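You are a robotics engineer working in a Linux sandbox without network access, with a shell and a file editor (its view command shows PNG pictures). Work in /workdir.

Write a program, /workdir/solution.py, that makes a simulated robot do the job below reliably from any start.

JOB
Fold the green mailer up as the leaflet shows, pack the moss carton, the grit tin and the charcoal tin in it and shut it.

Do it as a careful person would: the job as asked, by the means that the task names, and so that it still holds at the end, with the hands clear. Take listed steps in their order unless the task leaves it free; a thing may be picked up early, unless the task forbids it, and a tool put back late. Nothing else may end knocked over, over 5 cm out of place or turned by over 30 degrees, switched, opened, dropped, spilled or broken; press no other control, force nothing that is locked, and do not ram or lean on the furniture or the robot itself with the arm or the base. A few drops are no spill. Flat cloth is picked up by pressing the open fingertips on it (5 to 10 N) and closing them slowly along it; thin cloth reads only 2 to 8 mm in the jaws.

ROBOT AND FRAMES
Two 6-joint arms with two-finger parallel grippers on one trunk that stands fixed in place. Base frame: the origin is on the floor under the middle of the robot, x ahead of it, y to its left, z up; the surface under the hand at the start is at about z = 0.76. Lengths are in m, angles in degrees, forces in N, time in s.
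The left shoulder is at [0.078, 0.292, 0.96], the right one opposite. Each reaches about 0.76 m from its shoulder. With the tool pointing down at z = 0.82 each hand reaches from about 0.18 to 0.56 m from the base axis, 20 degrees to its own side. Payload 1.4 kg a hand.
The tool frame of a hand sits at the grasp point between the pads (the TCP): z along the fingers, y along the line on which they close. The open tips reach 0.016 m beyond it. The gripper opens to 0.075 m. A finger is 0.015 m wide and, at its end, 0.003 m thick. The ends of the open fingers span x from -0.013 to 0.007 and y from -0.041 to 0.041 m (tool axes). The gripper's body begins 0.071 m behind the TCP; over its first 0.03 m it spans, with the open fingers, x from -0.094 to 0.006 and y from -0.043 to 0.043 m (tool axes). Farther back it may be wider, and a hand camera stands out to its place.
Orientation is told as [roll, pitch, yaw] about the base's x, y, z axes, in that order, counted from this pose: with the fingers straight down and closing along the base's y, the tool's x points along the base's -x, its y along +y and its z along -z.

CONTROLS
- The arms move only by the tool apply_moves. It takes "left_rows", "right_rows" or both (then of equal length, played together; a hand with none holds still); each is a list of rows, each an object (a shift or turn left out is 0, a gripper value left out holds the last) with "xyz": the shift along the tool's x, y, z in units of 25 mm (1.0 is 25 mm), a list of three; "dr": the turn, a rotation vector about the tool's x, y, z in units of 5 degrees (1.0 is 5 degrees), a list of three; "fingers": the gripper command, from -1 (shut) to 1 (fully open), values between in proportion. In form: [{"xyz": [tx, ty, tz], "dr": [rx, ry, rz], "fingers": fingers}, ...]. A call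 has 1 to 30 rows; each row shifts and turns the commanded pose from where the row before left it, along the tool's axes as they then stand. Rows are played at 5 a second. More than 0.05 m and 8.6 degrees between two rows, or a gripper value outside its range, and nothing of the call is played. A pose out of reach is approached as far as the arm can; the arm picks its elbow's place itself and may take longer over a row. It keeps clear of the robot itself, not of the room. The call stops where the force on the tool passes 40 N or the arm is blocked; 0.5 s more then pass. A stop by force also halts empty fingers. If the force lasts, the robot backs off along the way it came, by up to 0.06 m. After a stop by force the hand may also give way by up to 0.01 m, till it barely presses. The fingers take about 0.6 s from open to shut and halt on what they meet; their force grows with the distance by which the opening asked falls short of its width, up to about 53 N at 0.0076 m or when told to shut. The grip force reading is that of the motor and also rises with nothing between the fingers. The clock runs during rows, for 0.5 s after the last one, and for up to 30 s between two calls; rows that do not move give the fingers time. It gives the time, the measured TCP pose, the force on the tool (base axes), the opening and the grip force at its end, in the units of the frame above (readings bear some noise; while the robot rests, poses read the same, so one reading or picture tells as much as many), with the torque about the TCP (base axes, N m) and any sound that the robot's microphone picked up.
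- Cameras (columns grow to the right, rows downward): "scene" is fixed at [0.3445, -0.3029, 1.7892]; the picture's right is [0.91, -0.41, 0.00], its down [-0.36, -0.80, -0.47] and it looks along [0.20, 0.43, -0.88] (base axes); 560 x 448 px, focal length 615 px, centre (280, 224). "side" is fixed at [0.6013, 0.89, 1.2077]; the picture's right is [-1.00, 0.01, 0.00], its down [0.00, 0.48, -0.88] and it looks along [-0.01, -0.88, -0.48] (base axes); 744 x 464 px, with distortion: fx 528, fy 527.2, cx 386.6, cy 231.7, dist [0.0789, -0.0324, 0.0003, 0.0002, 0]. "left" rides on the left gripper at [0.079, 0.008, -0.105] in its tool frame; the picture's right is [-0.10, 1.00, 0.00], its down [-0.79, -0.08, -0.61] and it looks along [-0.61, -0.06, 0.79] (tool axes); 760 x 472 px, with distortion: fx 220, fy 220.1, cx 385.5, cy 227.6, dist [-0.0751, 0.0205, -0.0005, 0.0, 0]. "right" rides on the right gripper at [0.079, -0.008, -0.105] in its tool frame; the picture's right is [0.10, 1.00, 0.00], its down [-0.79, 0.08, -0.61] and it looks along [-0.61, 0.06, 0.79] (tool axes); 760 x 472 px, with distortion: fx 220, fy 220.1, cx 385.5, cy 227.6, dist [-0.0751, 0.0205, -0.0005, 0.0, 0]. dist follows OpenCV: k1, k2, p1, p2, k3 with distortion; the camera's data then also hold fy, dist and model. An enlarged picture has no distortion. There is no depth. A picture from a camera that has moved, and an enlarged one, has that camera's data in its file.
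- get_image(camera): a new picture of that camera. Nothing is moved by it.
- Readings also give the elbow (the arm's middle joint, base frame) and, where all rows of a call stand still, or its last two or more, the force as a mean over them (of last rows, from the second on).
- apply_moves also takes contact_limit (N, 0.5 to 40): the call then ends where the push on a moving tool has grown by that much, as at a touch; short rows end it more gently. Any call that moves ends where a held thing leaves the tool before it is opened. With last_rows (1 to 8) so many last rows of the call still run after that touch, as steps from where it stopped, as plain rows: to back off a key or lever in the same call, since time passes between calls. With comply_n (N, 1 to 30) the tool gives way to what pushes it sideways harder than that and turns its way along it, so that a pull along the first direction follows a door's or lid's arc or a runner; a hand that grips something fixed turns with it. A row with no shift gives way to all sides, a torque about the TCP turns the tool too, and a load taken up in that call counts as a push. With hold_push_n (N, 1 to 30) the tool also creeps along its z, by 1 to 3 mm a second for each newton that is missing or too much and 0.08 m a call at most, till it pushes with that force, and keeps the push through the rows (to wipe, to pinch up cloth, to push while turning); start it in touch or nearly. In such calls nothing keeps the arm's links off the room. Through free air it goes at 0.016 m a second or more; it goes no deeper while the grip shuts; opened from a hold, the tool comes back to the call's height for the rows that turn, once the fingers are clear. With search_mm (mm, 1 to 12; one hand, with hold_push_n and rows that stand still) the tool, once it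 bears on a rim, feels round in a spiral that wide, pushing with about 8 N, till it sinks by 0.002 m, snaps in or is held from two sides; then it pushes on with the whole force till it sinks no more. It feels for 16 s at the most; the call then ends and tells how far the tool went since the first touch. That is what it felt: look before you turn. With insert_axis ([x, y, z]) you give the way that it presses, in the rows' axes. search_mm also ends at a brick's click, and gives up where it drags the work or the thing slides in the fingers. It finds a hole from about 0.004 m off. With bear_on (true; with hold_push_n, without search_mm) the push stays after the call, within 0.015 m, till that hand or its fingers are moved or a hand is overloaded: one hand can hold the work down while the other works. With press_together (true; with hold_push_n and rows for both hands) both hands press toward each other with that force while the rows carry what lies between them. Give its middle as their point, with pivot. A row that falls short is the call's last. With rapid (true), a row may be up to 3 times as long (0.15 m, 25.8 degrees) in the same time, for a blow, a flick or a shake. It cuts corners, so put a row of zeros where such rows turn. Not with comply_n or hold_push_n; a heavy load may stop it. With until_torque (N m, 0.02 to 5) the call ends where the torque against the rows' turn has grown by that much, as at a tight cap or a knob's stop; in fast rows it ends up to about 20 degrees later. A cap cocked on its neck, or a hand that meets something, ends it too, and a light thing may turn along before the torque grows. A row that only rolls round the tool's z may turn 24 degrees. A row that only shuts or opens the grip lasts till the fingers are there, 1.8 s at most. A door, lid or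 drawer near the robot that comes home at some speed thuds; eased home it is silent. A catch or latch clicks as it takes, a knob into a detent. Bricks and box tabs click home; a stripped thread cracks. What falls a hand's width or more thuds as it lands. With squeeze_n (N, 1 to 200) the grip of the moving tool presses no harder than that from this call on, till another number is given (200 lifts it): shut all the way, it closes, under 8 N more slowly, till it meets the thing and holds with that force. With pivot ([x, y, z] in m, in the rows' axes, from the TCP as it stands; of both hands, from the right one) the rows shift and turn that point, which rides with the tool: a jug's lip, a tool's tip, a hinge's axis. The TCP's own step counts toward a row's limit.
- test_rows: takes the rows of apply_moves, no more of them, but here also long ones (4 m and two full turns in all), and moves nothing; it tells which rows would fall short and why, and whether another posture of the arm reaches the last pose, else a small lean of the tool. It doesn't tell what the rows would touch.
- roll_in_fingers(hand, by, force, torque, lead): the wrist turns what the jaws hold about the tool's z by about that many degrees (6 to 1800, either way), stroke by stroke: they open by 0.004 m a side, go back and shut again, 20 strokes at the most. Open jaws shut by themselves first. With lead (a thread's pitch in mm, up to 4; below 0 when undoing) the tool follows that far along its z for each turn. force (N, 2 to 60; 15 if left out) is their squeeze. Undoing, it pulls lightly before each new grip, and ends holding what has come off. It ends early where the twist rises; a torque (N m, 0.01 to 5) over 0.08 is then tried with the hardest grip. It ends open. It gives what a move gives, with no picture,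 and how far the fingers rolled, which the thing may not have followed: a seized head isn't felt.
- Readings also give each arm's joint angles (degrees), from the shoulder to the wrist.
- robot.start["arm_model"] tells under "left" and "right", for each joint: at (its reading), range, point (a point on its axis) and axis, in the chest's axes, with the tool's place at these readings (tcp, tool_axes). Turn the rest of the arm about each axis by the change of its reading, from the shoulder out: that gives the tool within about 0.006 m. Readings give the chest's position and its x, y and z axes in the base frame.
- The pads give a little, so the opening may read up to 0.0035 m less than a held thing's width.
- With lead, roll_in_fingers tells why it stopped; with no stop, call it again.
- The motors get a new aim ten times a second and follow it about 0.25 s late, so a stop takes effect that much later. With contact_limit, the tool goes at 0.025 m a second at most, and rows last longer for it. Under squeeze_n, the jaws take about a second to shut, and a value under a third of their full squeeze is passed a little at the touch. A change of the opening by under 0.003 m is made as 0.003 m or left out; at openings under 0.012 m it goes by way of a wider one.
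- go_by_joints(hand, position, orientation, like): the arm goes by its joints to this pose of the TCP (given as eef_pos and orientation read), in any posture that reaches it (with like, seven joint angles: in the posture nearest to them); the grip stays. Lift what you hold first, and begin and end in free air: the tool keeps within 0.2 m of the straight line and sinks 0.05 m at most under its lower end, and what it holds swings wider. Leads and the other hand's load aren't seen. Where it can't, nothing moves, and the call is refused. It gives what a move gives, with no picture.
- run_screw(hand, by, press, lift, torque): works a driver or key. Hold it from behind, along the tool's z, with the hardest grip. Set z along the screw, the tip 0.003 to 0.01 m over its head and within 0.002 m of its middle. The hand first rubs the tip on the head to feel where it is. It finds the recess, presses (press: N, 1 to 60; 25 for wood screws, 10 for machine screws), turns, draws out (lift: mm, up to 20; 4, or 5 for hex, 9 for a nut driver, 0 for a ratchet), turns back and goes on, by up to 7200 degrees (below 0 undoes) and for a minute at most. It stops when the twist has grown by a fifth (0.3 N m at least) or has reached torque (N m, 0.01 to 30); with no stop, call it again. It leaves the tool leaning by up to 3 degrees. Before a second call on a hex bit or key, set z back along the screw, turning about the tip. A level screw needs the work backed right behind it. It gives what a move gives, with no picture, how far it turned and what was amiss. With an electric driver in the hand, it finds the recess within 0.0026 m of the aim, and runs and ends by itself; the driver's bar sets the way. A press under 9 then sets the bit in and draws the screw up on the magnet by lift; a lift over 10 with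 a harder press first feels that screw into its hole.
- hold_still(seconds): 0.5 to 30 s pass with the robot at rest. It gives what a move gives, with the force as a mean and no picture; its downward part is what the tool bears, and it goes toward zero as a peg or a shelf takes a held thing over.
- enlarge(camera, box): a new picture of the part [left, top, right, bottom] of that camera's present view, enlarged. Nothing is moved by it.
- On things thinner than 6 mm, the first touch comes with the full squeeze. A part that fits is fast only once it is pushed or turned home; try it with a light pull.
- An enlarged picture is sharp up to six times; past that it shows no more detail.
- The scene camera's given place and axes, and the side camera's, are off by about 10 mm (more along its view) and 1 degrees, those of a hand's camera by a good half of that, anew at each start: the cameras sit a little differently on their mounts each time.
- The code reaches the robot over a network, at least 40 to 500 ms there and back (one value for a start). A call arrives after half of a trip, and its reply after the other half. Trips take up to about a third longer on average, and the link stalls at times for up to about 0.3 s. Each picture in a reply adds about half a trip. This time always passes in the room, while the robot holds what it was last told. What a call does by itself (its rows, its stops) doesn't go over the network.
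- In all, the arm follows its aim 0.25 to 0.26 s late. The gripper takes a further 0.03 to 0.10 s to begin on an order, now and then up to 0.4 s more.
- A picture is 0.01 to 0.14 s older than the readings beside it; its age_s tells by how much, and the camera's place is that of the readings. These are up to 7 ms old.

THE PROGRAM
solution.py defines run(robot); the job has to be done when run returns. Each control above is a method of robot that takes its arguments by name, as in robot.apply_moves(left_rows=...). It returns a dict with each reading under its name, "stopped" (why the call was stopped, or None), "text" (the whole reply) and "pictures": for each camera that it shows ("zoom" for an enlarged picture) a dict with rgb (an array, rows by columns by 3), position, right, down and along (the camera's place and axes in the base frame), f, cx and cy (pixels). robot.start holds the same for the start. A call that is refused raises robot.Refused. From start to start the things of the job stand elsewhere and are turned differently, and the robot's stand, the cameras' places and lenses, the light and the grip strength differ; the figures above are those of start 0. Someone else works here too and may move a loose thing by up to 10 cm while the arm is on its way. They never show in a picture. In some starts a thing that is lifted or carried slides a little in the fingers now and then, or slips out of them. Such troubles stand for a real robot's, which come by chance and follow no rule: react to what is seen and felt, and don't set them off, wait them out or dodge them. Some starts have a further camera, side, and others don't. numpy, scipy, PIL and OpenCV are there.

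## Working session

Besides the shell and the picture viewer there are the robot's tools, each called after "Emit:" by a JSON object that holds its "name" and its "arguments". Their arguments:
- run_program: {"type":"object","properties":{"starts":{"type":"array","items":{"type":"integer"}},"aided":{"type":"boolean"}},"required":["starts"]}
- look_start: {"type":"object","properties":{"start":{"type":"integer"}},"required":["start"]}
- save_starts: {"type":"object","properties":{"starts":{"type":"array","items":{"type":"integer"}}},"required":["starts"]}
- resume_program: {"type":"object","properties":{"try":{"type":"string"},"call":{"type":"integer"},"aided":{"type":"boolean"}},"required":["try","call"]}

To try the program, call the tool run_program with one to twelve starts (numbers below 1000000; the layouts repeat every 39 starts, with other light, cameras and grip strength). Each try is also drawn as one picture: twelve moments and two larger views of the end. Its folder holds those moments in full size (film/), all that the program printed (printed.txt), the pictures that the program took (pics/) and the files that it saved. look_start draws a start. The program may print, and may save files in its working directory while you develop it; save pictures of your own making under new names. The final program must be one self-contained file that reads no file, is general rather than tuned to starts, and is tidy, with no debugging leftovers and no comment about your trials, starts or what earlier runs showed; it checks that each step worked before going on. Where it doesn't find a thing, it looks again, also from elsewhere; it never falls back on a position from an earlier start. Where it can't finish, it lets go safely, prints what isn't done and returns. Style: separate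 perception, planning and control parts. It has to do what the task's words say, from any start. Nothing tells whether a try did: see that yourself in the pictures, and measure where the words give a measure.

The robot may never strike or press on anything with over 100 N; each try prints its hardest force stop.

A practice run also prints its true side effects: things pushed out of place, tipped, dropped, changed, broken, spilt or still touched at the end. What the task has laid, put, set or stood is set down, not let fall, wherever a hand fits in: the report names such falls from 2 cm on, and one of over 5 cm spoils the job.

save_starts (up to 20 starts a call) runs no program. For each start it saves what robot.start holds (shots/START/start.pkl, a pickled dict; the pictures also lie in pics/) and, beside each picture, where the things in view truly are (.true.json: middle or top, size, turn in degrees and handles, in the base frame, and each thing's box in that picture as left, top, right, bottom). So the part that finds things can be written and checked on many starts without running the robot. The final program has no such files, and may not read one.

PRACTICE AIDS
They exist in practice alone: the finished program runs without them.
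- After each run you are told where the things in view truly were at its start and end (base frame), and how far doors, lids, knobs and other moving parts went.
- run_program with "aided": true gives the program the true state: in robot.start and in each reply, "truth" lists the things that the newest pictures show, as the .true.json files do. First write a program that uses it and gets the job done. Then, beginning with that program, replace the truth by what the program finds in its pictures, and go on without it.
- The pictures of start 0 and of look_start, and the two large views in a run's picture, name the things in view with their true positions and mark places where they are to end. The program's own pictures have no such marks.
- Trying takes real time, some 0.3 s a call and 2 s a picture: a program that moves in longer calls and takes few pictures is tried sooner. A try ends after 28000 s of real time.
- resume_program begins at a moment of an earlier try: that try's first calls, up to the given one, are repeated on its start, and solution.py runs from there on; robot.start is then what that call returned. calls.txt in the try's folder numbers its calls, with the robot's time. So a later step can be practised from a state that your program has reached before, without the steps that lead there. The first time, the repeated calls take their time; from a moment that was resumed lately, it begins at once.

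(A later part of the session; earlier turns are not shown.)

```bash
cd /workdir; cat src/d_ctl.py src/e_job.py
```

```text
# ======================================================================================
# Control
# ======================================================================================

class Bump(Trouble):
    """A move was stopped before its end."""


class Hands:
    """Moves the two hands through true poses with given pushes, and takes the pictures."""

    def __init__(self, robot):
        self.robot, self.reading = robot, robot.start
        self.arms = {hand: Arm(hand) for hand in SIDE}
        self.aim = {hand: self.read_pose(hand) for hand in SIDE}
        self.opening = {hand: self.reading[f'{hand}_opening'] for hand in SIDE}
        self.push = {hand: np.zeros(3) for hand in SIDE}
        self.cameras = {}

    def read_pose(self, hand):
        roll, pitch, yaw = self.reading[f'{hand}_orientation']
        return frame(turn(Z, yaw) @ turn(Y, pitch) @ turn(X, roll) @ Arm.DOWN,
                     self.reading[f'{hand}_eef_pos'])

    def joints(self, hand):
        return self.arms[hand].true_joints(self.read_pose(hand), -self.push[hand])

    def pose(self, hand):
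        return self.arms[hand].true_pose(self.read_pose(hand), -self.push[hand])

    def tip(self, hand, point=TIP):
        return carry(self.pose(hand), point)

    def force(self, hand, point=TIP):
        arm = self.arms[hand]
        return arm.exerted(arm.solve(self.aim[hand]), arm.solve(self.read_pose(hand)), point)

    def width(self, hand):
        return self.reading[f'{hand}_opening']

    def balls(self, hand):
        return self.arms[hand].balls(self.joints(hand), self.width(hand))

    def view(self, camera, box=None):
        """A new picture, with the camera's pose as far as it has been measured."""
        if box is None:
            picture = self.robot.get_image(camera=camera)['pictures'][camera]
        else:
            picture = self.robot.enlarge(camera=camera, box=box)['pictures']['zoom']
        view = View(picture)
        if camera in self.cameras:
            view.pose = self.cameras[camera]
        elif camera in SIDE and self.arms[camera].mount is not None:
            view.pose = self.pose(camera) @ self.arms[camera].mount
        view.blockers = tuple(np.concatenate(part) for part in zip(*map(self.balls, SIDE)))
        return view

    def play(self, steps, rest=2, **options):
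        """Play each hand's list of (motors' aim, opening), one row for each, and let them rest."""
        rows = {}
        for hand, aims in steps.items():
            rows[hand] = []
            for aim, opening in aims:
                pose = self.arms[hand].forward(aim)
                step = difference(self.aim[hand], pose)
                rows[hand].append({'xyz': (step[:3] / 0.025).tolist(), 'dr': (step[3:] / 5).tolist(),
                                   'fingers': float(np.clip(2 * opening / WIDE - 1, -1, 1))})
                self.aim[hand], self.opening[hand] = pose, opening
        count = max(map(len, rows.values())) + rest
        for first in range(0, count, 30):
            self.reading = self.robot.apply_moves(**options, **{
                f'{hand}_rows': (part + [{}] * count)[first:min(first + 30, count)]
                for hand, part in rows.items()})
            if self.reading['stopped'] or 'approached as far as' in self.reading['text']:
                for hand in rows:
                    self.aim[hand], self.push[hand] = self.read_pose(hand), np.zeros(3)
                raise Bump(self.reading['stopped'] or 'a pose was out of reach')

    def rows_between(self, hand, start, end):
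        step = difference(*self.arms[hand].forward(np.array([start, end])))
        return max(norm(step[:3]) / 0.036, norm(step[3:]) / 7.5)

    def travel(self, hand, path, opening, rest=1):
        """Follow closely spaced joint angles through free air."""
        arm = self.arms[hand]
        aims = np.vstack([arm.solve(self.aim[hand]), arm.motor_aim(arm.base @ arm.forward(path[1:]))])
        times = np.cumsum([0] + [self.rows_between(hand, a, b) + 1e-6 for a, b in zip(aims, aims[1:])])
        count = int(times[-1] + 3)
        speeds = np.minimum(1, 0.35 * np.minimum(np.arange(count) + 1, count - np.arange(count)))
        ticks = np.cumsum(speeds) / speeds.sum() * times[-1]
        self.push[hand] = np.zeros(3)
        self.play({hand: [(np.array([np.interp(t, times, column) for column in aims.T]), opening)
                          for t in ticks]}, rest)

    def follow(self, *strokes, rest=2, **options):
        """Run strokes of one hand or of both, waypoint by waypoint and in step."""
        steps = {stroke.hand: [] for stroke in strokes}
        last = {hand: (self.arms[hand].solve(self.aim[hand]), self.opening[hand]) for hand in steps}
        for index in range(len(strokes[0].ways)):
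            goals, count = {}, 1
            for stroke in strokes:
                hand, way, arm = stroke.hand, stroke.ways[index], self.arms[stroke.hand]
                aim = arm.motor_aim(stroke.poses[index], way.push, way.point)
                if np.isnan(aim).any():
                    raise Trouble('a pose is out of reach')
                goals[hand], self.push[hand] = (aim, way.opening), way.push
                travel = norm(carry(arm.forward(aim) - arm.forward(last[hand][0]), TIP))
                count = max(count, self.rows_between(hand, last[hand][0], aim), 5 * travel / way.speed - 0.2)
            for hand, goal in goals.items():
                steps[hand] += zip(*(np.linspace(a, b, int(np.ceil(count)) + 1)[1:]
                                     for a, b in zip(last[hand], goal)))
            last = goals
        self.play(steps, rest, **options)

    def run(self, stroke):
        """Follow a stroke; where it dwells, make up for what the tip falls short, and wait."""
        done = 0
        for index, way in enumerate(stroke.ways):
            if way.dwell:
                self.follow(stroke.part(done, index + 1))
                shift = np.zeros(3)
                for _ in range(3):
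                    short = carry(stroke.poses[index], way.point) - self.tip(stroke.hand, way.point)
                    if norm(short) < 0.003 or norm(shift) > 0.018:
                        break
                    shift += unit(short) * min(norm(short), 0.012)
                    self.follow(stroke.part(index, index + 1).shifted(shift))
                self.reading = self.robot.hold_still(seconds=way.dwell)
                done = index + 1
        if done < len(stroke.ways):
            self.follow(stroke.part(done))

    def grip(self, hand, opening, rest=4, **options):
        self.play({hand: [(self.arms[hand].solve(self.aim[hand]), opening)]}, rest, **options)


# ======================================================================================
# The job
# ======================================================================================

PARK = {'left': frame(Arm.DOWN, [0.30, 0.37, 1.02]), 'right': frame(Arm.DOWN, [0.30, -0.35, 1.02])}
FAR_AWAY = Mailer(on_table(5, 0, 0))


class Job:
    def __init__(self, robot):
        self.hands = Hands(robot)
        self.arms = self.hands.arms
        start = {name: View(picture) for name, picture in robot.start['pictures'].items()}
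        self.seats = {hand: inverse(self.hands.read_pose(hand)) @ start[hand].pose for hand in SIDE}
        self.planner = Planner(self.arms, Room(*find_table(start['scene'])))
        self.mailer = FAR_AWAY
        self.held = None

    def go(self, hand, pose, opening=None, rest=1):
        """Take a hand to a pose through free air."""
        opening = self.hands.opening[hand] if opening is None else opening
        start, goal = self.hands.joints(hand), self.arms[hand].joints_at(pose)
        other = self.hands.balls(OTHER[hand])
        for width in (opening, self.hands.opening[hand]):
            path = self.planner.path(hand, start, goal, width, self.mailer, other)
            if path is not None:
                return self.hands.travel(hand, path, width, rest)
        raise Trouble(f'the {hand} hand finds no free way')

    def park(self, hand):
        self.go(hand, PARK[hand])

    def approach(self, stroke):
        self.go(stroke.hand, stroke.poses[0], stroke.ways[0].opening)

    def run_stroke(self, stroke):
        self.approach(stroke)
        self.hands.run(stroke)
        self.mailer = stroke.ways[-1].mailer

    def options(self, hand, variants, choices, other=None):
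        strokes = [stroke for rank, ways in enumerate(variants)
                   for stroke in self.planner.strokes(hand, ways, (choices[0], choices[1] + 0.5 * rank), other)]
        if not strokes:
            raise Trouble(f'the {hand} hand cannot get at the mailer')
        return sorted(strokes, key=lambda stroke: -stroke.score)

    def choose(self, hand, variants, choices):
        """The best stroke that is clear of the other arm where it stands."""
        return self.options(hand, variants, choices, self.hands.balls(OTHER[hand]))[0]

    def survey(self):
        """Find the blank, and measure the arms and cameras against it."""
        for hand in SIDE:
            self.park(hand)
        blank, _ = find_blank([self.hands.view('scene')])
        sightings, mounts = [], {}
        for hand in SIDE:
            views = []
            for pose in self.planner.survey_poses(hand, blank, self.seats[hand], self.hands.balls(OTHER[hand])):
                self.go(hand, pose, WIDE, rest=2)
                views.append(self.hands.view(hand))
                camera, information, fit = camera_from_blank(views[-1], blank, [0.02] * 3 + [3] * 3)
                if fit > 0.5:
                    sightings.append((hand, self.hands.read_pose(hand), camera, information))
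            mounts[hand] = mount_from_fingers(views[:3], self.seats[hand])
            self.park(hand)
        self.mailer, self.misfit = calibrate(self.arms, sightings, mounts, self.seats, blank)
        scene = self.hands.view('scene')
        self.hands.cameras['scene'] = camera_from_blank(scene, self.mailer, [0.015] * 3 + [1.5] * 3, (14, 8, 5, 3, 2))[0]

    def lay_out(self):
        """Slide the blank to where a finger gets at its front edge."""
        shift = self.planner.room.prying_place(self.mailer)
        goal = self.mailer.pose[:3, 3] + shift
        for _ in range(4):
            if norm(shift) < 0.009:
                return
            self.run_stroke(self.choose('left', [drag_ways(self.mailer, shift)], ANY_POSTURE))
            self.look()
            shift = goal - self.mailer.pose[:3, 3]

    def floor_holds(self, hand, later, spots=((20, 20), (20, 45), (-10, 20), (20, 65), (-10, 65), (-25, 65)), force=14):
        return self.options(hand, [press_ways(self.mailer, (u, SIDE[hand] * v), force, later) for u, v in spots], ANY_POSTURE)

    def hold_floor(self, stroke):
        self.approach(stroke)
        self.hands.follow(stroke.part(1, 4))
        self.held, self.hold_way = stroke, stroke.ways[3]

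    def let_go(self):
        stroke, self.held = self.held, None
        way = self.hold_way
        loose = Way(way.place, way.mailer, stroke.ways[0].opening, facing=way.facing, swing=way.swing)
        clear = Way(way.place + way.swing @ stroke.ways[0].swing.T @ (stroke.ways[0].place - stroke.ways[1].place), way.mailer, loose.opening, swing=way.swing)
        self.hands.follow(Stroke(stroke.hand, [loose], stroke.rotation), rest=3)
        self.hands.follow(Stroke(stroke.hand, [clear], stroke.rotation), rest=0)

    def edge_options(self, hand, build, pitches, other=None):
        strokes = [stroke for spin, v in itertools.product((-90, 90), SIDE[hand] * np.array([28, 50]))
                   for stroke in self.planner.strokes(hand, build(v, np.sign(spin)), postures(
                       self.mailer.pose, pitches, around(0, 20, 5), either(spin)), other)]
        if not strokes:
            raise Trouble('no finger gets at the front edge')
        return sorted(strokes, key=lambda stroke: -stroke.score)

    def lever(self, hand):
        """Bend the flat front wall up so far that a finger gets under it."""
        stroke = self.edge_options(hand, functools.partial(lever_ways, self.mailer), either(2.5),
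                                   self.hands.balls(OTHER[hand]))[0]
        self.approach(stroke)
        self.hands.follow(stroke.part(0, 4))
        self.hands.grip(hand, 0, 6, squeeze_n=12)
        self.hands.follow(stroke.part(4, 9), rest=4)
        self.hands.follow(stroke.part(9), squeeze_n=200)
        self.mailer = stroke.ways[-1].mailer
        self.look()

    def raise_front(self):
        hand = 'left' if yaw_of(self.mailer.pose) < 25 else 'right'
        overhang = self.mailer.at(-120.7, SIDE[hand] * 40)[0] < self.planner.room.front - 0.018
        for _ in range(3):
            if not overhang and self.mailer.angles['front'] < 6:
                self.lever(hand)
        works = self.edge_options(hand, lambda v, finger: wedge_ways(self.mailer, v, finger, 132, 1), around(22, 3, 3))
        hold, work = self.planner.team(self.floor_holds(
            OTHER[hand], [self.mailer.folded({'front': 135})], [(u, v) for u in (12, 24) for v in (0, 20, 45)], 22), works)
        self.park(hand)
        self.hold_floor(hold)
        self.run_stroke(work)
        self.look()
        self.park(hand)
        self.let_go()

    def carry_to(self, hand, pose):
        """Take the mailer by its front wall and slide it to a pose."""
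        start = self.mailer.pose
        moves = [blend(start, pose, share) @ inverse(start) for share in np.linspace(0.25, 1, 4)]
        self.hold_wall(self.wall_grips(hand, moves=moves)[0], len(moves))
        self.look()

    def set_out(self):
        self.park('left')
        self.carry_to('right', self.planner.room.work_place(self.mailer, 12))
        self.let_go()

    def wall_grips(self, hand, angles=(), moves=(), spots=(30, 55), slant=25):
        side = SIDE[hand]
        variants = []
        for v in spots:
            ways = front_grip_ways(self.mailer, side * v, angles)
            variants.append(ways + [carried(ways[-1], move) for move in moves])
        return self.options(hand, variants, postures(self.mailer.pose, either(0), around(-side * slant, 30, 5), either(-90, 90)))

    def hold_wall(self, stroke, turns=0):
        self.approach(stroke)
        self.hands.follow(stroke.part(0, 2))
        self.hands.grip(stroke.hand, 0)
        self.hands.follow(stroke.part(2, 3 + turns))
        self.held, self.hold_way = stroke, stroke.ways[2 + turns]
        self.mailer = self.hold_way.mailer

    def rolled(self, side, angle, pivot):
        """The motion that raises one side of the mailer."""
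        return hinge(self.mailer.at(0, -side * pivot), self.mailer.along(X), side * angle)

    def tilt(self, move):
        self.hands.follow(Stroke(self.held.hand, [carried(self.hold_way, move).but(speed=0.04)], self.held.rotation))

    def bear_down(self, force=12):
        self.hands.follow(Stroke(self.held.hand, [self.hold_way.but(push=-force * Z, speed=0.04)], self.held.rotation))

    def side_holds(self, hand, later=()):
        side = SIDE[hand]
        return self.options(hand, [press_ways(self.mailer, (u, side * v), 16, later) for u in (-15, 5) for v in (150, 180)],
                            postures(self.mailer.pose, around(10, 30, 15), around(-side * 30, 20), around(0, 90, 30)))

    def raise_back(self):
        flat, roll = self.mailer, self.rolled(1, 11, 130)
        lifted = flat.moved(roll @ flat.pose)

        def lift(mailer):
            return [lid_way(mailer, angle, out=-4) for angle in (10, 24, 38, 52, 66, 82)] + [lid_way(mailer, 28, 28, -4)]

        def swing(mailer):
            return ([lid_way(mailer, angle, 30) for angle in (30, 48, 66, 82, 100, 118)] + [lid_way(mailer, 134, 30).but(dwell=8)]
                    + [lid_way(mailer, angle, 68) for angle in (110, 88)] + [lid_way(mailer, 68, 68, out) for out in (0, 50)])

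        slip = [lid_way(flat, 0, out=out).but(mailer=lifted) for out in (42, -4)]
        works = self.options('left', [slip + lift(flat) + swing(flat)], postures(flat.pose, around(15, 30), around(-54, 12, 4), around(0, 30)))
        hold, work = self.planner.team(self.floor_holds('right', [flat.folded({'back': 84})], force=15), [work.part(0, 9) for work in works])
        grip = self.planner.team(self.wall_grips('right', moves=[roll]), [work.part(0, 2)])[0]
        self.hold_wall(grip)
        self.approach(work)
        self.tilt(roll)
        self.hands.follow(work.part(0, 2))
        self.tilt(np.eye(4))
        self.let_go()
        self.mailer = flat
        self.hold_floor(hold)
        self.look()
        flat = flat.moved(self.mailer.pose)
        self.hands.run(Stroke('left', lift(flat), work.rotation))
        peek(self, 'down', 'left')
        self.mailer = flat.folded({'back': 30})
        self.let_go()
        self.look()
        later = [flat.folded({'back': a}) for a in (100, 135)] + [flat.folded({'front': a}) for a in (110, 140, 165)]
        self.hold_floor(self.side_holds('right', later)[0])
        self.hands.run(Stroke('left', swing(flat.moved(self.mailer.pose)), work.rotation))
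        self.mailer = self.mailer.folded({'back': 74})
        self.look()

    def overbend(self):
        work = self.choose('left', [fold_ways(self.mailer, 'front', (-110, v), 162, sag=0.012, dwell=12) for v in (25, -25)], ANY_POSTURE)
        self.approach(work)
        self.hands.run(work)
        self.mailer = work.ways[-1].mailer
        self.look()
        self.park('left')
        self.let_go()

    def turn_ears(self, hand):
        side = SIDE[hand]
        for name, u in ((f'{hand} front ear', -82), (f'{hand} back ear', 80)):
            ways = fold_ways(self.mailer, name, (u, side * 128), 142)
            if u > 0:
                ways[2:-3] = [way.but(mailer=way.mailer.folded({'back': 92}), touch=[name]) for way in ways[2:-3]]
            self.run_stroke(self.choose(hand, [ways], postures(self.mailer.pose, around(15, 18, 6), around(-side * 32, 18, 6), around(side * 65, 48, 12))))
            self.look()
        self.park(hand)

    def left_ears(self):
        self.look()
        self.hold_wall(self.wall_grips('right', (90,), [], (45, 30), 32)[0], 1)
        self.bear_down()
        self.look()
        self.turn_ears('left')
        self.let_go()
        peek(self, 'loose', 'right')
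        self.park('right')

    def right_ears(self):
        self.look()
        self.hold_wall(self.wall_grips('left', (90,), [self.rolled(-1, 13, 110)], (45, 30), 32)[0], 1)
        self.bear_down()
        self.look()
        self.turn_ears('right')

    def turn_wall(self, angle):
        """Turn the front wall in the hand that grips it."""
        way = self.hold_way
        move = hinge(way.mailer.at(-56.5, 0, 1.5), way.mailer.along(Y), angle - way.mailer.angles['front'])
        self.hold_way = carried(way, move).but(mailer=way.mailer.folded({'front': angle}))
        self.mailer = self.mailer.folded({'front': angle})
        self.tilt(np.eye(4))

    def raise_side(self, hand):
        side = SIDE[hand]
        roll = self.rolled(side, 13, 110 if hand == 'right' else 95)
        lifted = self.mailer.moved(roll @ self.mailer.pose)
        work = self.choose(hand, [heave_ways(self.mailer, lifted, hand, u) for u in (0, -10, 10)],
                           postures(self.mailer.pose, around(10, 30), around(-side * 50, 10, 5), around(0, 30, 15)))
        self.approach(work)
        self.tilt(roll)
        self.hands.follow(work.part(0, 2))
        self.tilt(np.eye(4))
        self.bear_down()
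        for a, b in ((2, 4), (4, 5), (5, 8), (8, None)):
            self.hands.run(work.part(a, b))
            peek(self, 'heave%d' % a, hand)
        self.mailer = work.ways[-1].mailer

    def roll_over(self, hand):
        ears = {f'{hand} {part} ear': 90 for part in ('front', 'back')}
        work = self.choose(hand, [roll_over_ways(self.mailer.folded(ears), hand, u) for u in (-10, 0, 10)],
                           postures(self.mailer.pose, around(25, 20, 5), around(0, 10, 5), either(0)))
        self.approach(work)
        self.hands.follow(work.part(0, 4))
        for i in range(4, len(work.ways)):
            self.hands.follow(work.part(i, i + 1))
            peek(self, 'over%d' % i, hand, work.ways[i].point)
        self.look()
        self.hands.grip(hand, 0, 6)
        peek(self, 'pinch', hand)
        self.look()
        self.hands.grip(hand, 0.05)
        self.look()
        if self.mailer.angles[f'{hand} top'] + self.mailer.angles[f'{hand} inner'] < 158:
            raise Trouble('no click')
        self.mailer = self.mailer.folded({f'{hand} {part}': 90 for part in ('outer', 'top', 'inner', 'front ear', 'back ear')})
        self.hands.follow(Stroke(hand, side_grip_ways(self.mailer, hand, -10)[:1], work.rotation))
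        self.park(hand)

    def right_side(self):
        self.turn_wall(87)
        self.raise_side('right')
        self.turn_wall(90)
        self.let_go()
        self.look()
        self.hold_wall(self.choose('left', [ear_grip_ways(self.mailer, 'left')], postures(self.mailer.pose, around(40, 15, 5), either(0), either(0))), 2)
        self.bear_down()
        self.look()

    def right_over(self):
        self.roll_over('right')
        self.look()
        self.let_go()
        self.park('left')

    def left_side(self):
        self.look()
        start, goal = self.mailer.pose, self.planner.room.work_place(self.mailer, 0)
        moves = [blend(start, goal, share) @ inverse(start) for share in np.linspace(0.25, 1, 4)]
        moves.append(moves[-1] @ self.rolled(1, 13, 95))
        variants = [ways + [carried(ways[-1], move) for move in moves] for ways in (side_grip_ways(self.mailer, 'right', u) for u in (-10, -20))]
        self.hold_wall(self.options('right', variants, postures(self.mailer.pose, around(25, 20, 5), either(0), either(0)))[0], 4)
        self.look()
        self.raise_side('left')
        self.look()

    def left_over(self):
        self.roll_over('left')
        self.look()
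        self.let_go()
        self.park('right')
        self.look()

    STEPS = ['survey', 'lay_out', 'raise_front', 'set_out', 'raise_back', 'overbend', 'left_ears', 'right_ears', 'right_side', 'right_over', 'left_side', 'left_over']
```

```bash
cd /workdir; cat src/b_per.py
```

```text
# ======================================================================================
# Perception
# ======================================================================================

def sample(image, pixels):
    """Bilinear samples at a two-dimensional array of pixels."""
    pixels = pixels.astype(np.float32)
    return cv2.remap(image, pixels[..., 0], pixels[..., 1], cv2.INTER_LINEAR,
                     borderMode=cv2.BORDER_REPLICATE)


class View:
    """A picture with its camera's pose, and the spheres of the arms that may hide things in it."""

    def __init__(self, picture):
        self.rgb = cv2.GaussianBlur(picture['rgb'].astype(np.float32), (0, 0), 0.7)
        self.focal = np.array([picture['f'], picture.get('fy', picture['f'])])
        self.centre = np.array([picture['cx'], picture['cy']]) - 0.5
        self.lens = np.asarray(picture.get('dist', np.zeros(5)), float)
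        left, _, right = np.linalg.svd(np.stack([picture[k] for k in ('right', 'down', 'along')], 1))
        self.pose = frame(left @ right, picture['position'])
        self.blockers = np.zeros((0, 3)), np.zeros(0)
        red, green, blue = np.moveaxis(self.rgb, 2, 0)
        self.excess = green - red
        self.greenness = np.log((green + 8) / (red + 8))
        self.light = np.log(self.rgb.max(2) + 60)

    def pixels(self, points, pose=None):
        pose = self.pose if pose is None else pose
        local = (points - pose[:3, 3]) @ pose[:3, :3]
        ray = np.clip(local[..., :2] / np.maximum(local[..., 2:], 1e-3), -4, 4)
        x, y, square = ray[..., :1], ray[..., 1:], (ray ** 2).sum(-1, keepdims=True)
        k1, k2, p1, p2, k3 = self.lens
        skew = np.concatenate([2 * p1 * x * y + p2 * (square + 2 * x * x),
                               2 * p2 * x * y + p1 * (square + 2 * y * y)], -1)
        bent = ray * (1 + square * (k1 + square * (k2 + square * k3))) + skew
        return bent * self.focal + self.centre

    def framed(self, pixels, border=4):
        size = np.array(self.rgb.shape[1::-1])
        return ((pixels > border) & (pixels < size - 1 - border)).all(-1)

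    def sees(self, points, pose=None):
        """Which points lie in the picture with no arm in front of them."""
        pose = self.pose if pose is None else pose
        rays = points - pose[:3, 3]
        centres, radii = self.blockers[0] - pose[:3, 3], self.blockers[1]
        along = unit(rays) @ centres.T
        beside = np.sqrt(np.maximum((centres ** 2).sum(1) - along ** 2, 0))
        hidden = (beside < radii + 0.004) & (along > 0.045) & (along < norm(rays)[..., None])
        return self.framed(self.pixels(points, pose)) & ~hidden.any(-1)

    def from_above(self, xs, ys, height=TABLE):
        """The picture laid on a level plane (rows along x), and where that is in the picture."""
        grid = np.stack([*np.meshgrid(xs, ys, indexing='ij'), np.full((len(xs), len(ys)), height)], -1)
        pixels = self.pixels(grid)
        return sample(self.rgb, pixels), self.framed(pixels, 1)


def seek_steps(strength, offsets, radius):
    """The offset and strength of the likeliest step on each of several profiles."""
    peaks = (strength >= np.roll(strength, 1, 1)) & (strength >= np.roll(strength, -1, 1))
    peaks[:, [0, -1]] = False
    score = peaks * strength * np.exp(-(offsets / radius) ** 2)
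    rows, best = np.arange(len(score)), np.clip(score.argmax(1), 1, len(offsets) - 2)
    before, at, after = (strength[rows, best + k] for k in (-1, 0, 1))
    fine = np.clip((before - after) / (2 * (before - 2 * at + after) - 1e-9), -1, 1)
    return offsets[best] + fine * (offsets[1] - offsets[0]), np.where(score.max(1) > 0, at, 0)


class Profiles:
    """Lines across edges in a picture, running from the inside out."""

    def __init__(self, view, pose, points, tangents, outward, radius):
        self.middle = view.pixels(points, pose)
        along = unit(view.pixels(points + 1e-3 * tangents, pose) - self.middle)
        out = view.pixels(points + 1e-3 * outward, pose) - self.middle
        normal = along[:, ::-1] * [-1, 1]
        self.normal = normal * np.where((normal * out).sum(1) < 0, -1, 1)[:, None]
        self.offsets = np.arange(-radius - 1, radius + 1.1, 0.5)
        self.radius = radius

    def read(self, image, shift):
        steps = (self.offsets + shift)[None, :, None]
        return sample(image, self.middle[:, None] + self.normal[:, None] * steps)

    def fall(self, image):
        return self.read(image, -1) - self.read(image, 1)

    def best(self, strength):
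        """Pixels of the likeliest steps, and their strength."""
        offset, height = seek_steps(strength, self.offsets, self.radius)
        return self.middle + self.normal * offset[:, None], height


def align(match, spread, radii, start=None):
    """Fit parameters with Gaussian priors to edges that are sought ever closer to the model.

    match(x, radius) finds the edges and returns a function that gives the model's distances
    from them in pixels. Returns the parameters, their information matrix and the distances.
    """
    spread = np.asarray(spread, float)
    x = np.zeros(len(spread)) if start is None else start
    for radius in radii:
        distances = match(x, radius)
        misses = distances(x)
        slopes = np.stack([distances(x + step) - misses for step in np.diag(spread * 1e-3)], 1) * 1e3
        scale, change = max(0.8, radius / 5), np.zeros(len(x))
        for _ in range(8):
            weights = 1 / (1 + ((misses + slopes @ change) / scale) ** 2) / (2 * scale) ** 2
            information = slopes.T @ (slopes * weights[:, None]) + np.eye(len(x))
            change = -np.linalg.solve(information, slopes.T @ (weights * misses) + x / spread)
        x = x + change * spread
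    return x, information / np.outer(spread, spread), distances(x)


class Edges:
    """Points along the outlines of the mailer's panels, as they lie in the blank."""

    def __init__(self, spacing=0.006):
        rows = []
        for index, (name, panel) in enumerate(PANELS.items()):
            for start, end, normal in zip(panel.outline, np.roll(panel.outline, -1, 0), panel.normals):
                count = max(1, round(norm(end - start) / spacing))
                for share in (np.arange(count) + 0.5) / count:
                    point = start + (end - start) * share
                    notch = name == 'front' and abs(point[1]) < 0.014 and point[0] < -0.1
                    tab = abs(point[1]) > 0.225 and 0.015 < abs(point[0]) < 0.044
                    joined = any(other.outside(point + 0.0006 * normal) < 0 for other in PANELS.values())
                    if not (notch or tab):
                        rows.append((index, joined, *point, *normal))
        for u, side, (v, way) in itertools.product((-36, -29.5, -23, 23, 29.5, 36), (1, -1),
                                                   ((84.3, 1), (88.9, -1))):
            rows.append((0, False, *mm(u, side * v, 0), 0, side * way, 0))
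        rows = np.array(rows, float)
        self.panel, self.cut = rows[:, 0].astype(int), rows[:, 1] == 0
        self.points, self.normals = rows[:, 2:5], rows[:, 5:]

    def placed(self, mailer, eye):
        """Places, tangents and outward normals on the faces that are turned to the eye."""
        frames = np.array(list(mailer.frames.values()))[self.panel]
        points, faces = carry(frames, self.points), frames[:, :3, 2]
        normals = rotate(frames, self.normals)
        lift = np.sign(((eye - points) * faces).sum(1))[:, None] * faces * CARD / 2
        return points + lift, np.cross(faces, normals), normals


EDGES = Edges()


def card_border(view, profiles):
    """Where green card gives way to something else."""
    inside, beyond = profiles.read(view.greenness, -2.5), profiles.read(view.greenness, 1)
    fits = (inside > 0.2) & (beyond < 0.25)
    if profiles.radius > 6:
        fits &= profiles.read(view.greenness, 5) < 0.15
    pixels, strength = profiles.best(profiles.fall(view.excess) * fits)
    return pixels, (strength > 8) & view.framed(pixels)


def camera_from_blank(view, blank, spread, radii=(36, 24, 14, 8, 5, 3, 3)):
    """The camera's pose that a picture of the flat blank gives, its information and the fit."""
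    points, tangents, normals = (a[EDGES.cut] for a in EDGES.placed(blank, view.pose[:3, 3]))

    def match(x, radius):
        pose = view.pose @ motion(x)
        profiles = Profiles(view, pose, points, tangents, normals, radius)
        pixels, found = card_border(view, profiles)
        found &= view.sees(points, pose)
        return lambda y: ((view.pixels(points[found], view.pose @ motion(y)) - pixels[found])
                          * profiles.normal[found]).sum(1)

    x, information, misses = align(match, spread, radii)
    pose = view.pose @ motion(x)
    return pose, information, (abs(misses) < 1.2).sum() / max(60, view.sees(points, pose).sum())


def green_from_above(view, xs, ys):
    """A map of the table: 1 where it is green, -1 where it is wood, 0 where that is not seen."""
    rgb, framed = view.from_above(xs, ys)
    greenness = np.log((rgb[..., 1] + 8) / (rgb[..., 0] + 8))
    green = (greenness > 0.22) & (rgb[..., 1] > rgb[..., 2])
    return (framed * (1.0 * green - (greenness < -0.15))).astype(np.float32)


def find_blank(views):
    """The flat blank's rough pose by its outline, and the share of it that is seen as green."""
    cell, half = 0.005, 62
    xs, ys = np.arange(-0.15, 1.0, cell), np.arange(-0.55, 0.8, cell)
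    table = np.clip(sum(green_from_above(view, xs, ys) for view in views), -1, 1)
    best = (-np.inf, None)
    for yaw in range(-180, 180, 3):
        shape = np.zeros((2 * half + 1,) * 2, np.uint8)
        for panel in PANELS.values():
            corners = rotate(turn(Z, yaw), panel.outline)[:, 1::-1] / cell + half
            cv2.fillConvexPoly(shape, np.round(corners * 16).astype(np.int32), 1, shift=4)
        template = 2.0 * shape - cv2.dilate(shape, np.ones((7, 7), np.uint8))
        scores = cv2.matchTemplate(table, template.astype(np.float32), cv2.TM_CCORR)
        i, j = np.unravel_index(scores.argmax(), scores.shape)
        best = max(best, (scores[i, j] / shape.sum(), (xs[i + half], ys[j + half], yaw)))
    return Mailer(on_table(*best[1])), best[0]


def finger_edges(opening):
    """Points, tangents and outward normals along the fingers' outline as the hand camera sees it."""
    corners = mm([8.8, 18.45, -45], [8.3, 6.4, -15.5], [7.8, 1.8, 12.1], [5.7, 0, 14.4],
                 [-6, 0, 14.4], [-29.2, 0, -17])
    rows = []
    for side in (1, -1):
        line = (corners + [0, opening / 2, 0]) * [1, side, 1]
        for i, (count, out) in enumerate(((12, side * Y), (10, side * Y), (2, Z + X), (4, -side * Y),
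                                          (8, -side * Y))):
            rows += [(*(line[i] + (line[i + 1] - line[i]) * k / (count + 1)),
                      *unit(line[i + 1] - line[i]), *out) for k in range(1, count + 1)]
    return np.split(np.array(rows), 3, 1)


MOUNT_SPREAD = np.r_[[0.006] * 3, [0.7] * 3]


def mount_from_fingers(views, seat):
    """The hand camera's shift from its nominal seat, by the open fingers in its pictures."""
    points, tangents, normals = finger_edges(WIDE)

    def match(x, radius):
        found = []
        for view in views:
            profiles = Profiles(view, seat @ motion(x), points, tangents, normals, radius)
            dark = profiles.read(view.light, -2) < np.log(60 + 85)
            pixels, strength = profiles.best(-profiles.fall(view.light) * dark)
            found.append((pixels, profiles.normal * (strength > 0.1)[:, None]))
        return lambda y: np.concatenate([
            ((views[0].pixels(points, seat @ motion(y)) - pixels) * normal).sum(1)
            for pixels, normal in found])

    x, information, _ = align(match, MOUNT_SPREAD, (20, 14, 9, 6, 4, 3, 2))
    return x, information / len(views)


def whitener(information, repeatability):
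    return np.linalg.cholesky(np.linalg.inv(np.linalg.inv(information) + np.diag(repeatability) ** 2)).T


def calibrate(arms, sightings, mounts, seats, blank):
    """Set the arms' joint offsets, base and camera mount, and return the blank's pose.

    A sighting is (hand, tool pose as read, camera pose as seen against the blank, information).
    """
    spread = np.r_[[2.5] * 6, [0.007] * 3, [0.4] * 3, MOUNT_SPREAD]
    spread = np.r_[spread, spread, 0.05, 0.05, 10]
    weights = [whitener(s[3], [0.0007] * 3 + [0.15] * 3) for s in sightings]
    mount_weights = {h: whitener(m[1], [0.0005] * 3 + [0.1] * 3) for h, m in mounts.items()}

    def adopt(x):
        for hand, part in zip(arms, x[:36].reshape(2, 18)):
            foot = frame(place=arms[hand].pivots[0])
            arms[hand].offsets = part[:6]
            arms[hand].base = foot @ motion(part[6:12]) @ inverse(foot)
            arms[hand].mount = seats[hand] @ motion(part[12:])
        return blank.pose @ frame(turn(Z, x[38]), [x[36], x[37], 0])

    def misses(scaled):
        x = scaled * spread
        shift = adopt(x) @ inverse(blank.pose)
        rows = [scaled]
        for hand, part in zip(arms, x[:36].reshape(2, 18)):
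            rows.append(mount_weights[hand] @ (part[12:] - mounts[hand][0]))
            mine = [i for i, sighting in enumerate(sightings) if sighting[0] == hand]
            cameras = arms[hand].true_pose(np.array([sightings[i][1] for i in mine])) @ arms[hand].mount
            rows += [weights[i] @ difference(shift @ sightings[i][2], camera)
                     for i, camera in zip(mine, cameras)]
        return np.concatenate(rows)

    fit = least_squares(misses, np.zeros(len(spread)), loss='soft_l1', f_scale=2, max_nfev=25)
    return Mailer(adopt(fit.x * spread)), np.sqrt(np.mean(fit.fun ** 2))


def chroma(rgb):
    logs = np.log(rgb + 8)
    return np.stack([logs[..., 1] - logs[..., 0], logs[..., 2] - logs[..., 1]], -1)


def find_table(view):
    """The x of the table's front edge and the y of its left edge."""
    cell = 0.004
    xs, ys = np.arange(0.08, 0.75, cell), np.arange(-0.65, 0.85, cell)
    rgb, framed = view.from_above(xs, ys)
    colour, light = chroma(rgb), np.log(rgb[..., 0] + 8)
    warm = framed & (colour[..., 0] < -0.15) & (xs[:, None] > 0.4) & (abs(ys - 0.1) < 0.35)
    wood = (norm(colour - np.median(colour[warm], 0)) < 0.12) & (light > np.median(light[warm]) - 0.9)

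    def border(axis, way):
        """Where wood ends in a marked step, going one way along an axis."""
        inner, outer = (np.roll(light, k * way, axis) for k in (2, -2))
        ends = ~np.roll(wood, -2 * way, axis) | (abs(inner - outer) > 0.25)
        return np.roll(wood, 2 * way, axis) & np.roll(framed, -3 * way, axis) & ends

    def middle_of_peak(scores, places, low, high):
        scores = np.convolve(scores, np.ones(4), 'same')
        return places[np.argmax(scores * (places > low) * (places < high))]

    front = middle_of_peak(border(0, -1)[:, abs(ys - 0.1) < 0.45].sum(1), xs, 0.1, 0.45)
    rows = xs > front + 0.02
    sides = border(1, 1)[rows].sum(0) + np.roll(border(1, -1)[rows].sum(0), round(TABLE_WIDTH / cell))
    return front, middle_of_peak(sides, ys, 0.35, 0.75)
```

```bash
cd /workdir; cat dev.py fake.py mk pr fall load.py
```

```text
# ---- dev hooks ----
import pickle,io,base64,zlib,traceback,time
np.set_printoptions(suppress=True,linewidth=220,precision=1)
_log=open('log.txt','a')
def log(*a): print(*a,file=_log,flush=True)
SHORT={'front wall':'front','back wall':'back','lid':'lid','tuck flap':'tuck'}
for _h in SIDE:
    for _a,_b in (('front ear',)*2,('back ear',)*2,('outer wall','outer'),('wall top','top'),('inner wall','inner'),('lid wing','wing')): SHORT[f'{_h} {_a}']=f'{_h} {_b}'
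def ab(n): return ''.join(w[0] for w in n.split()) if ' ' in n else n[:2].upper()
def show(A): return ' '.join('%s=%.0f'%(ab(n),a) for n,a in A.items() if abs(a)>=1.5)
class Spy:
    def __init__(s,r,n=0): s.r=r; s.n=n; s.start=r.start; s.Refused=r.Refused; s.truth={}; s.t=0; s.pic=None; s.note(r.start)
    def note(s,x):
        for t in x.get('truth',[]): s.truth[t['name']]=t
        s.t=x.get('time_s',s.t)
        if x.get('pictures'): s.pic=list(x['pictures'].values())[0]
    def __getattr__(s,name):
        def f(**k):
            x=getattr(s.r,name)(**k); s.n+=1; s.note(x)
            if name=='apply_moves':
                for l in x['text'].split('\n'):
                    if not l.startswith(('left_','right_','time_s','chest','left joints','right joints')): log('   TXT',s.n,l[:200])
            return x
        return f
class Pk(pickle.Pickler):
    def persistent_id(s,o):
        if isinstance(o,Spy): return '@robot'
        if isinstance(o,type) and globals().get(o.__name__) is o: return o.__name__
class Un(pickle.Unpickler):
    def persistent_load(s,p): return s.robot if p=='@robot' else globals()[p]
_follow=Hands.follow
def follow(s,*st,**k):
    try: _follow(s,*st,**k)
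    finally:
        if VERBOSE:
            for x in st:
                w=x.ways[-1]; B=inverse(w.mailer.pose)
                log('   %d %s'%(s.robot.n,x.hand[0]),np.round(carry(B,w.place)*1000),'err',rotate(B,s.tip(x.hand,w.point)-carry(x.poses[-1],w.point))*1000,'P',rotate(B,s.force(x.hand,w.point)),'op %.1f'%(1000*s.width(x.hand)))
Hands.follow=follow
class DevJob(Job):
    def true_mailer(s):
        R=s.hands.robot; t=R.truth.get('green mailer')
        pose=s.gauge@on_table(*t['centre'][:2],t['yaw']+90) if t else s.mailer.pose
        A={SHORT[n[13:]]:t['now'] for n,t in R.truth.items() if n[13:] in SHORT and 'now' in t}
        m=Mailer(pose,s.mailer.angles|A); C={SHORT[n[13:]]:x['centre'] for n,x in R.truth.items() if n[13:] in SHORT}
        def kids(n): return [k for k in PANELS if PANELS[k].parent==n]
        for n in [n for n in m.angles if n not in A]:
            K=[k for k in kids(n)+sum(map(kids,kids(n)),[]) if k in A and (PANELS[k].parent in A or PANELS[k].parent==n or PANELS[k].parent=='lid')]
            if K and n in('front','back','left outer','right outer'):
                def e(a): f=m.folded({n:a}); return sum(norm(carry(f.frames[k],(PANELS[k].outline.min(0)+PANELS[k].outline.max(0))/2)-carry(s.gauge,C[k]))**2 for k in K)
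                A[n]=float(min(range(-5,160),key=e)); m=m.folded({n:A[n]})
        return m,[ab(n) for n in s.mailer.angles if n not in A],t
    def survey(s):
        R=s.hands.robot; Job.survey(s); t=R.truth['green mailer']
        s.gauge=s.mailer.pose@inverse(on_table(*t['centre'][:2],t['yaw']+90))
        a,b=(np.array(R.truth[n]['centre'][:2]) for n in('grit tin','charcoal tin')); r=s.planner.room
        s.planner.room=Room(*find_table(s.hands.view('scene')),s.gauge@on_table(*(a+b)/2,np.degrees(np.arctan2(*(b-a)[::-1]))))
        log('misfit %.2f'%s.misfit,'gauge',difference(on_table(*t['centre'][:2],t['yaw']+90),s.mailer.pose)*[1e3,1e3,1e3,1,1,1],'table %.3f %.3f'%(s.planner.room.front,s.planner.room.left))
    def look(s,*a,**k):
        R=s.hands.robot; R.truth={}; V={}
        c=View(s.scene_pic).pixels(s.mailer.at(40,0,60)); x,y=np.clip(c,[110,88],[450,360]).astype(int).tolist()
        for n,box in (('scene',[x-110,y-88,x+110,y+88]),('left',None),('right',None)):
            v=s.hands.view(n,box); V[n]=(R.pic,v.pose,v.blockers)
        m,missing,t=s.true_mailer()
        for n in [n for n in m.angles if abs(m.angles[n])>8 or abs(s.mailer.angles[n])>8]:
            if ab(n) in missing:
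                x,y=np.clip(View(s.scene_pic).pixels(carry(m.frames[n],PANELS[n].outline.mean(0))),[30,24],[530,424]).astype(int).tolist()
                s.hands.view('scene',[x-30,y-24,x+30,y+24]); m,missing,t=s.true_mailer()
        pickle.dump(dict(call=R.n,views=V,truth=(m.pose,m.angles),expected=(s.mailer.pose,s.mailer.angles),missing=missing,raw=R.truth),open('looks.pkl','ab'))
        log('%d %.0fs LOOK'%(R.n,R.t),np.round(m.pose[:2,3]*1000),'%.0f'%yaw_of(m.pose),'tilt',t and t['tilt'],show(m.angles),'?'+','.join(missing) if missing else '')
        s.mailer=m
def run(robot):
    spy=Spy(robot)
    if CHECK:
        u=Un(io.BytesIO(zlib.decompress(base64.b64decode(CHECK)))); u.robot=spy; job,done,spy.n=u.load(); steps=DevJob.STEPS[DevJob.STEPS.index(done)+1:]
    else: job=DevJob(spy); steps=DevJob.STEPS; job.scene_pic=robot.start['pictures']['scene']
    for name in steps:
        log('==',name,spy.n,'%.0fs'%spy.t)
        try: getattr(job,name)()
        except Exception as e:
            log('FAILED',repr(e),[f.name for f in traceback.extract_tb(e.__traceback__)][1:] if isinstance(e,Trouble) else traceback.format_exc()[-600:])
            job.look(); break
        job.hands.reading={k:v for k,v in job.hands.reading.items() if k not in('pictures','truth')}
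        with open(f'ck_{name}_{spy.n}.pkl','wb') as f: Pk(f).dump((job,name,spy.n))
        if name==LAST: break
def peek(s,tag,hand,point=TIP,B=None):
    R=s.hands.robot; R.truth={}; c=View(s.scene_pic).pixels(s.mailer.at(0,SIDE[hand]*80,30)); x,y=np.clip(c,[70,56],[490,392]).astype(int).tolist()
    s.hands.view('scene',[x-70,y-56,x+70,y+56]); s.hands.view(hand); m,_,t=s.true_mailer(); I=inverse(B if B is not None else s.mailer.pose); r=s.hands.reading
    log(R.n,tag,'tip',carry(I,s.hands.tip(hand,point))*1000,'P',rotate(I,s.hands.force(hand,point)),'op %.1f g %.1f'%(r[hand+'_opening']*1000,r[hand+'_gripper_force']),'box',(I@m.pose)[:2,3]*1000,'%.0f'%yaw_of(I@m.pose),show({n:a for n,a in m.angles.items() if ab(n) not in _ and not n.startswith(OTHER[hand])}))
    return m
# offline kinematic stand-in: python3 fake.py START [first step]
import sys,pickle,time,traceback
exec(''.join(open(f'src/{f}.py').read() for f in ('a_geo','b_per','c_plan','d_ctl','e_job')))
from scipy.spatial.transform import Rotation as Rot
np.set_printoptions(suppress=True,linewidth=200,precision=1)
L=pickle.load(open('layouts.pkl','rb')); V='-v' in sys.argv
def angles_of(R,m):
    R=m.pose[:3,:3].T@R@Arm.DOWN; a=Rot.from_matrix(R).as_euler('YXZ',degrees=True); return np.round([-a[0],a[1],a[2]]).astype(int).tolist()
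class FakeHands(Hands):
    t=0
    def put(s,h,T,op):
        e=Rot.from_matrix(T[:3,:3]@Arm.DOWN).as_euler('xyz',degrees=True); s.reading=dict(s.reading); s.reading.update({h+'_orientation':e,h+'_eef_pos':T[:3,3],h+'_opening':op})
    def play(s,steps,rest=2,**o):
        s.t+=.2*(max(map(len,steps.values()))+rest)+.8
        for h,a in steps.items():
            for q,op in a:
                T=s.arms[h].forward(q); d=difference(s.aim[h],T); assert norm(d[:3])<.05 and norm(d[3:])<8.6,d
                s.aim[h]=T; s.opening[h]=op
            s.put(h,T,op)
    def follow(s,*st,**k):
        Hands.follow(s,*st,**k)
        for x in st: a=s.arms[x.hand]; q=a.joints_at(x.poses[-1]); s.put(x.hand,a.forward(q-a.SAG*sum(a.torques(q,-x.ways[-1].push))),x.ways[-1].opening)
class FakeJob(Job):
    def look(s,*a,**k):
        for h in SIDE:
            if s.hands.opening[h]==.05 and getattr(s,'rolling',None)==h: s.mailer=s.mailer.folded({f'{h} {p}':90 for p in('outer','top','inner')})
    def roll_over(s,h): s.rolling=h; Job.roll_over(s,h); s.rolling=None
    def survey(s):
        for h in SIDE: s.park(h)
        s.mailer=Mailer(s.lay['blank']); s.planner.room=Room(s.lay['front'],s.lay['left'],s.lay['tray'])
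    def approach(s,st):
        if V: print('    ',st.hand[0],np.round(carry(inverse(s.mailer.pose),st.ways[1].place)*1000),angles_of(st.rotation,s.mailer),'m %.1f'%(st.margin*1000))
        if V and st.margin<.003: print('        ',explain(s.planner,st.hand,st.ways,(st.rotation[None],0),s.hands.balls(OTHER[st.hand])))
        s.worst=min(s.worst,st.margin); Job.approach(s,st)
def explain(p,hand,ways,choices,other=None):
    arm=p.arms[hand]; R=choices[0]; T={}
    for i,w in enumerate(ways):
        P=w.poses(R); q=arm.joints_at(P); T[i,'reach']=np.minimum(arm.leeway(arm.motor_aim(P,w.push,w.point)),arm.leeway(q))/1000-.005
        q=np.nan_to_num(q); c,r=arm.balls(q,w.opening); need=r+p.keep
        for n,b in zip(['table','beam','bench','rtab','leaf','tray'],[p.room.table]+p.room.around+p.room.on_tray):
            T[i,n]=(b.gaps(c)-need)[:,FINGERS if 'table' in w.touch and n in('table','tray') else 0:].min(1)
        for n,f in w.mailer.frames.items():
            l=(c-f[:3,3])@f[:3,:3]; g=np.hypot(np.maximum(PANELS[n].outside(l),0),l[...,2])-CARD/2-need
            if n not in w.touch: T[i,n+'/f']=g[:,:FINGERS].min(1)
            T[i,n]=g[:,FINGERS:].min(1)
        if other is not None: T[i,'arm']=sphere_gaps(c,r,*other)-p.APART
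    K=list(T); M=np.array([T[k] for k in K]); b=M.min(0).argmax()
    return 'best %s: '%angles_of(R[b],ways[0].mailer)+' '.join('%d:%s=%.0f'%(*K[i],M[i,b]*1000) for i in np.argsort(M[:,b])[:6])
_st=Planner.strokes; CALLS=[]
def strokes(p,*a):
    CALLS.append(a); return _st(p,*a)
Planner.strokes=strokes
class R:
    def hold_still(s,seconds): j.hands.t+=seconds; return j.hands.reading
def peek(*a): pass
for st in map(int,sys.argv[1].split(',')):
    r=R(); r.start=pickle.load(open(f'shots/{st}/start.pkl','rb')); j=FakeJob(r); j.hands.__class__=FakeHands; j.lay=L[st]; out=[]
    for name in j.STEPS:
        t=time.time(); j.worst=.099
        if V: print(name)
        try: getattr(j,name)()
        except Trouble as e:
            out.append(f'{name} FAILED {e} @{[f.lineno and f.name for f in traceback.extract_tb(sys.exc_info()[2])][1:]}')
            if V or '-e' in sys.argv:
                for a in CALLS[-int(sys.argv[-1]) if sys.argv[-1].isdigit() else -2:]: print('  !',a[0],explain(j.planner,*a))
            break
        out.append('%s %.0f/%.0fs'%(name,j.worst*1000,time.time()-t))
    print(st,np.round(j.mailer.pose[:2,3]*1000),'%.0fs'%j.hands.t,' '.join(out),flush=True)
#!/usr/bin/env python3
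# ./mk LAST [run-prefix done-step] [-q]   (dev build)   |   ./mk final
import sys,glob,base64,zlib,os
a=[x for x in sys.argv[1:] if x!='-q']; s=''.join(open(f).read() for f in sorted(glob.glob('src/*.py')))
if a[0]!='final':
    ck=''
    if len(a)>2:
        f=glob.glob(f'runs/{a[1]}*/ck_{a[2]}_[0-9]*.pkl')[0]; ck=base64.b64encode(zlib.compress(open(f,'rb').read())).decode(); print(f)
    s+=f'\nLAST={a[0]!r}\nVERBOSE={"-q" not in sys.argv}\nCHECK={ck!r}\n'+open('dev.py').read()+(open('exp.py').read() if os.path.exists('exp.py') else '')
compile(s,'solution.py','exec'); open('solution.py','w').write(s)
#!/bin/bash
d=$(ls -d runs/${1}* | tail -1); echo $d; cat $d/log.txt $d/printed.txt | grep -v "stops so far" | tr -s ' ' | cut -c1-260
#!/bin/bash
export OMP_NUM_THREADS=1
(python3 fake.py 0,2,4,6,8,10,12,14,16,18,20,22,24 "$@" > f1.txt & python3 fake.py 1,3,5,7,9,11,13,15,17,19,21,23 "$@" > f2.txt; wait); cat f1.txt f2.txt | sed 's/survey [0-9/s]* //; s/\/[0-9]*s//g; s/\([a-z]\)[a-z]*_\([a-z]\)[a-z]* \(-\?[0-9]\)/\1\2\3/g' | cut -c1-250
# offline: from load import *; job=load('019_start9','lay_out')
import sys,pickle,glob,io,os
_src=''.join(open(f).read() for f in sorted(glob.glob('/workdir/src/*.py')))
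LAST='';VERBOSE=False;CHECK=''
exec(_src+open('/workdir/dev.py').read().replace("open('log.txt','a')","sys.stdout"))
class _R:
    start={}; Refused=Exception
def load(run,step):
    f=glob.glob(f'/workdir/runs/{run}*/ck_{step}_[0-9]*.pkl')[0]; u=Un(open(f,'rb')); u.robot=Spy(_R()); return u.load()[0]
```

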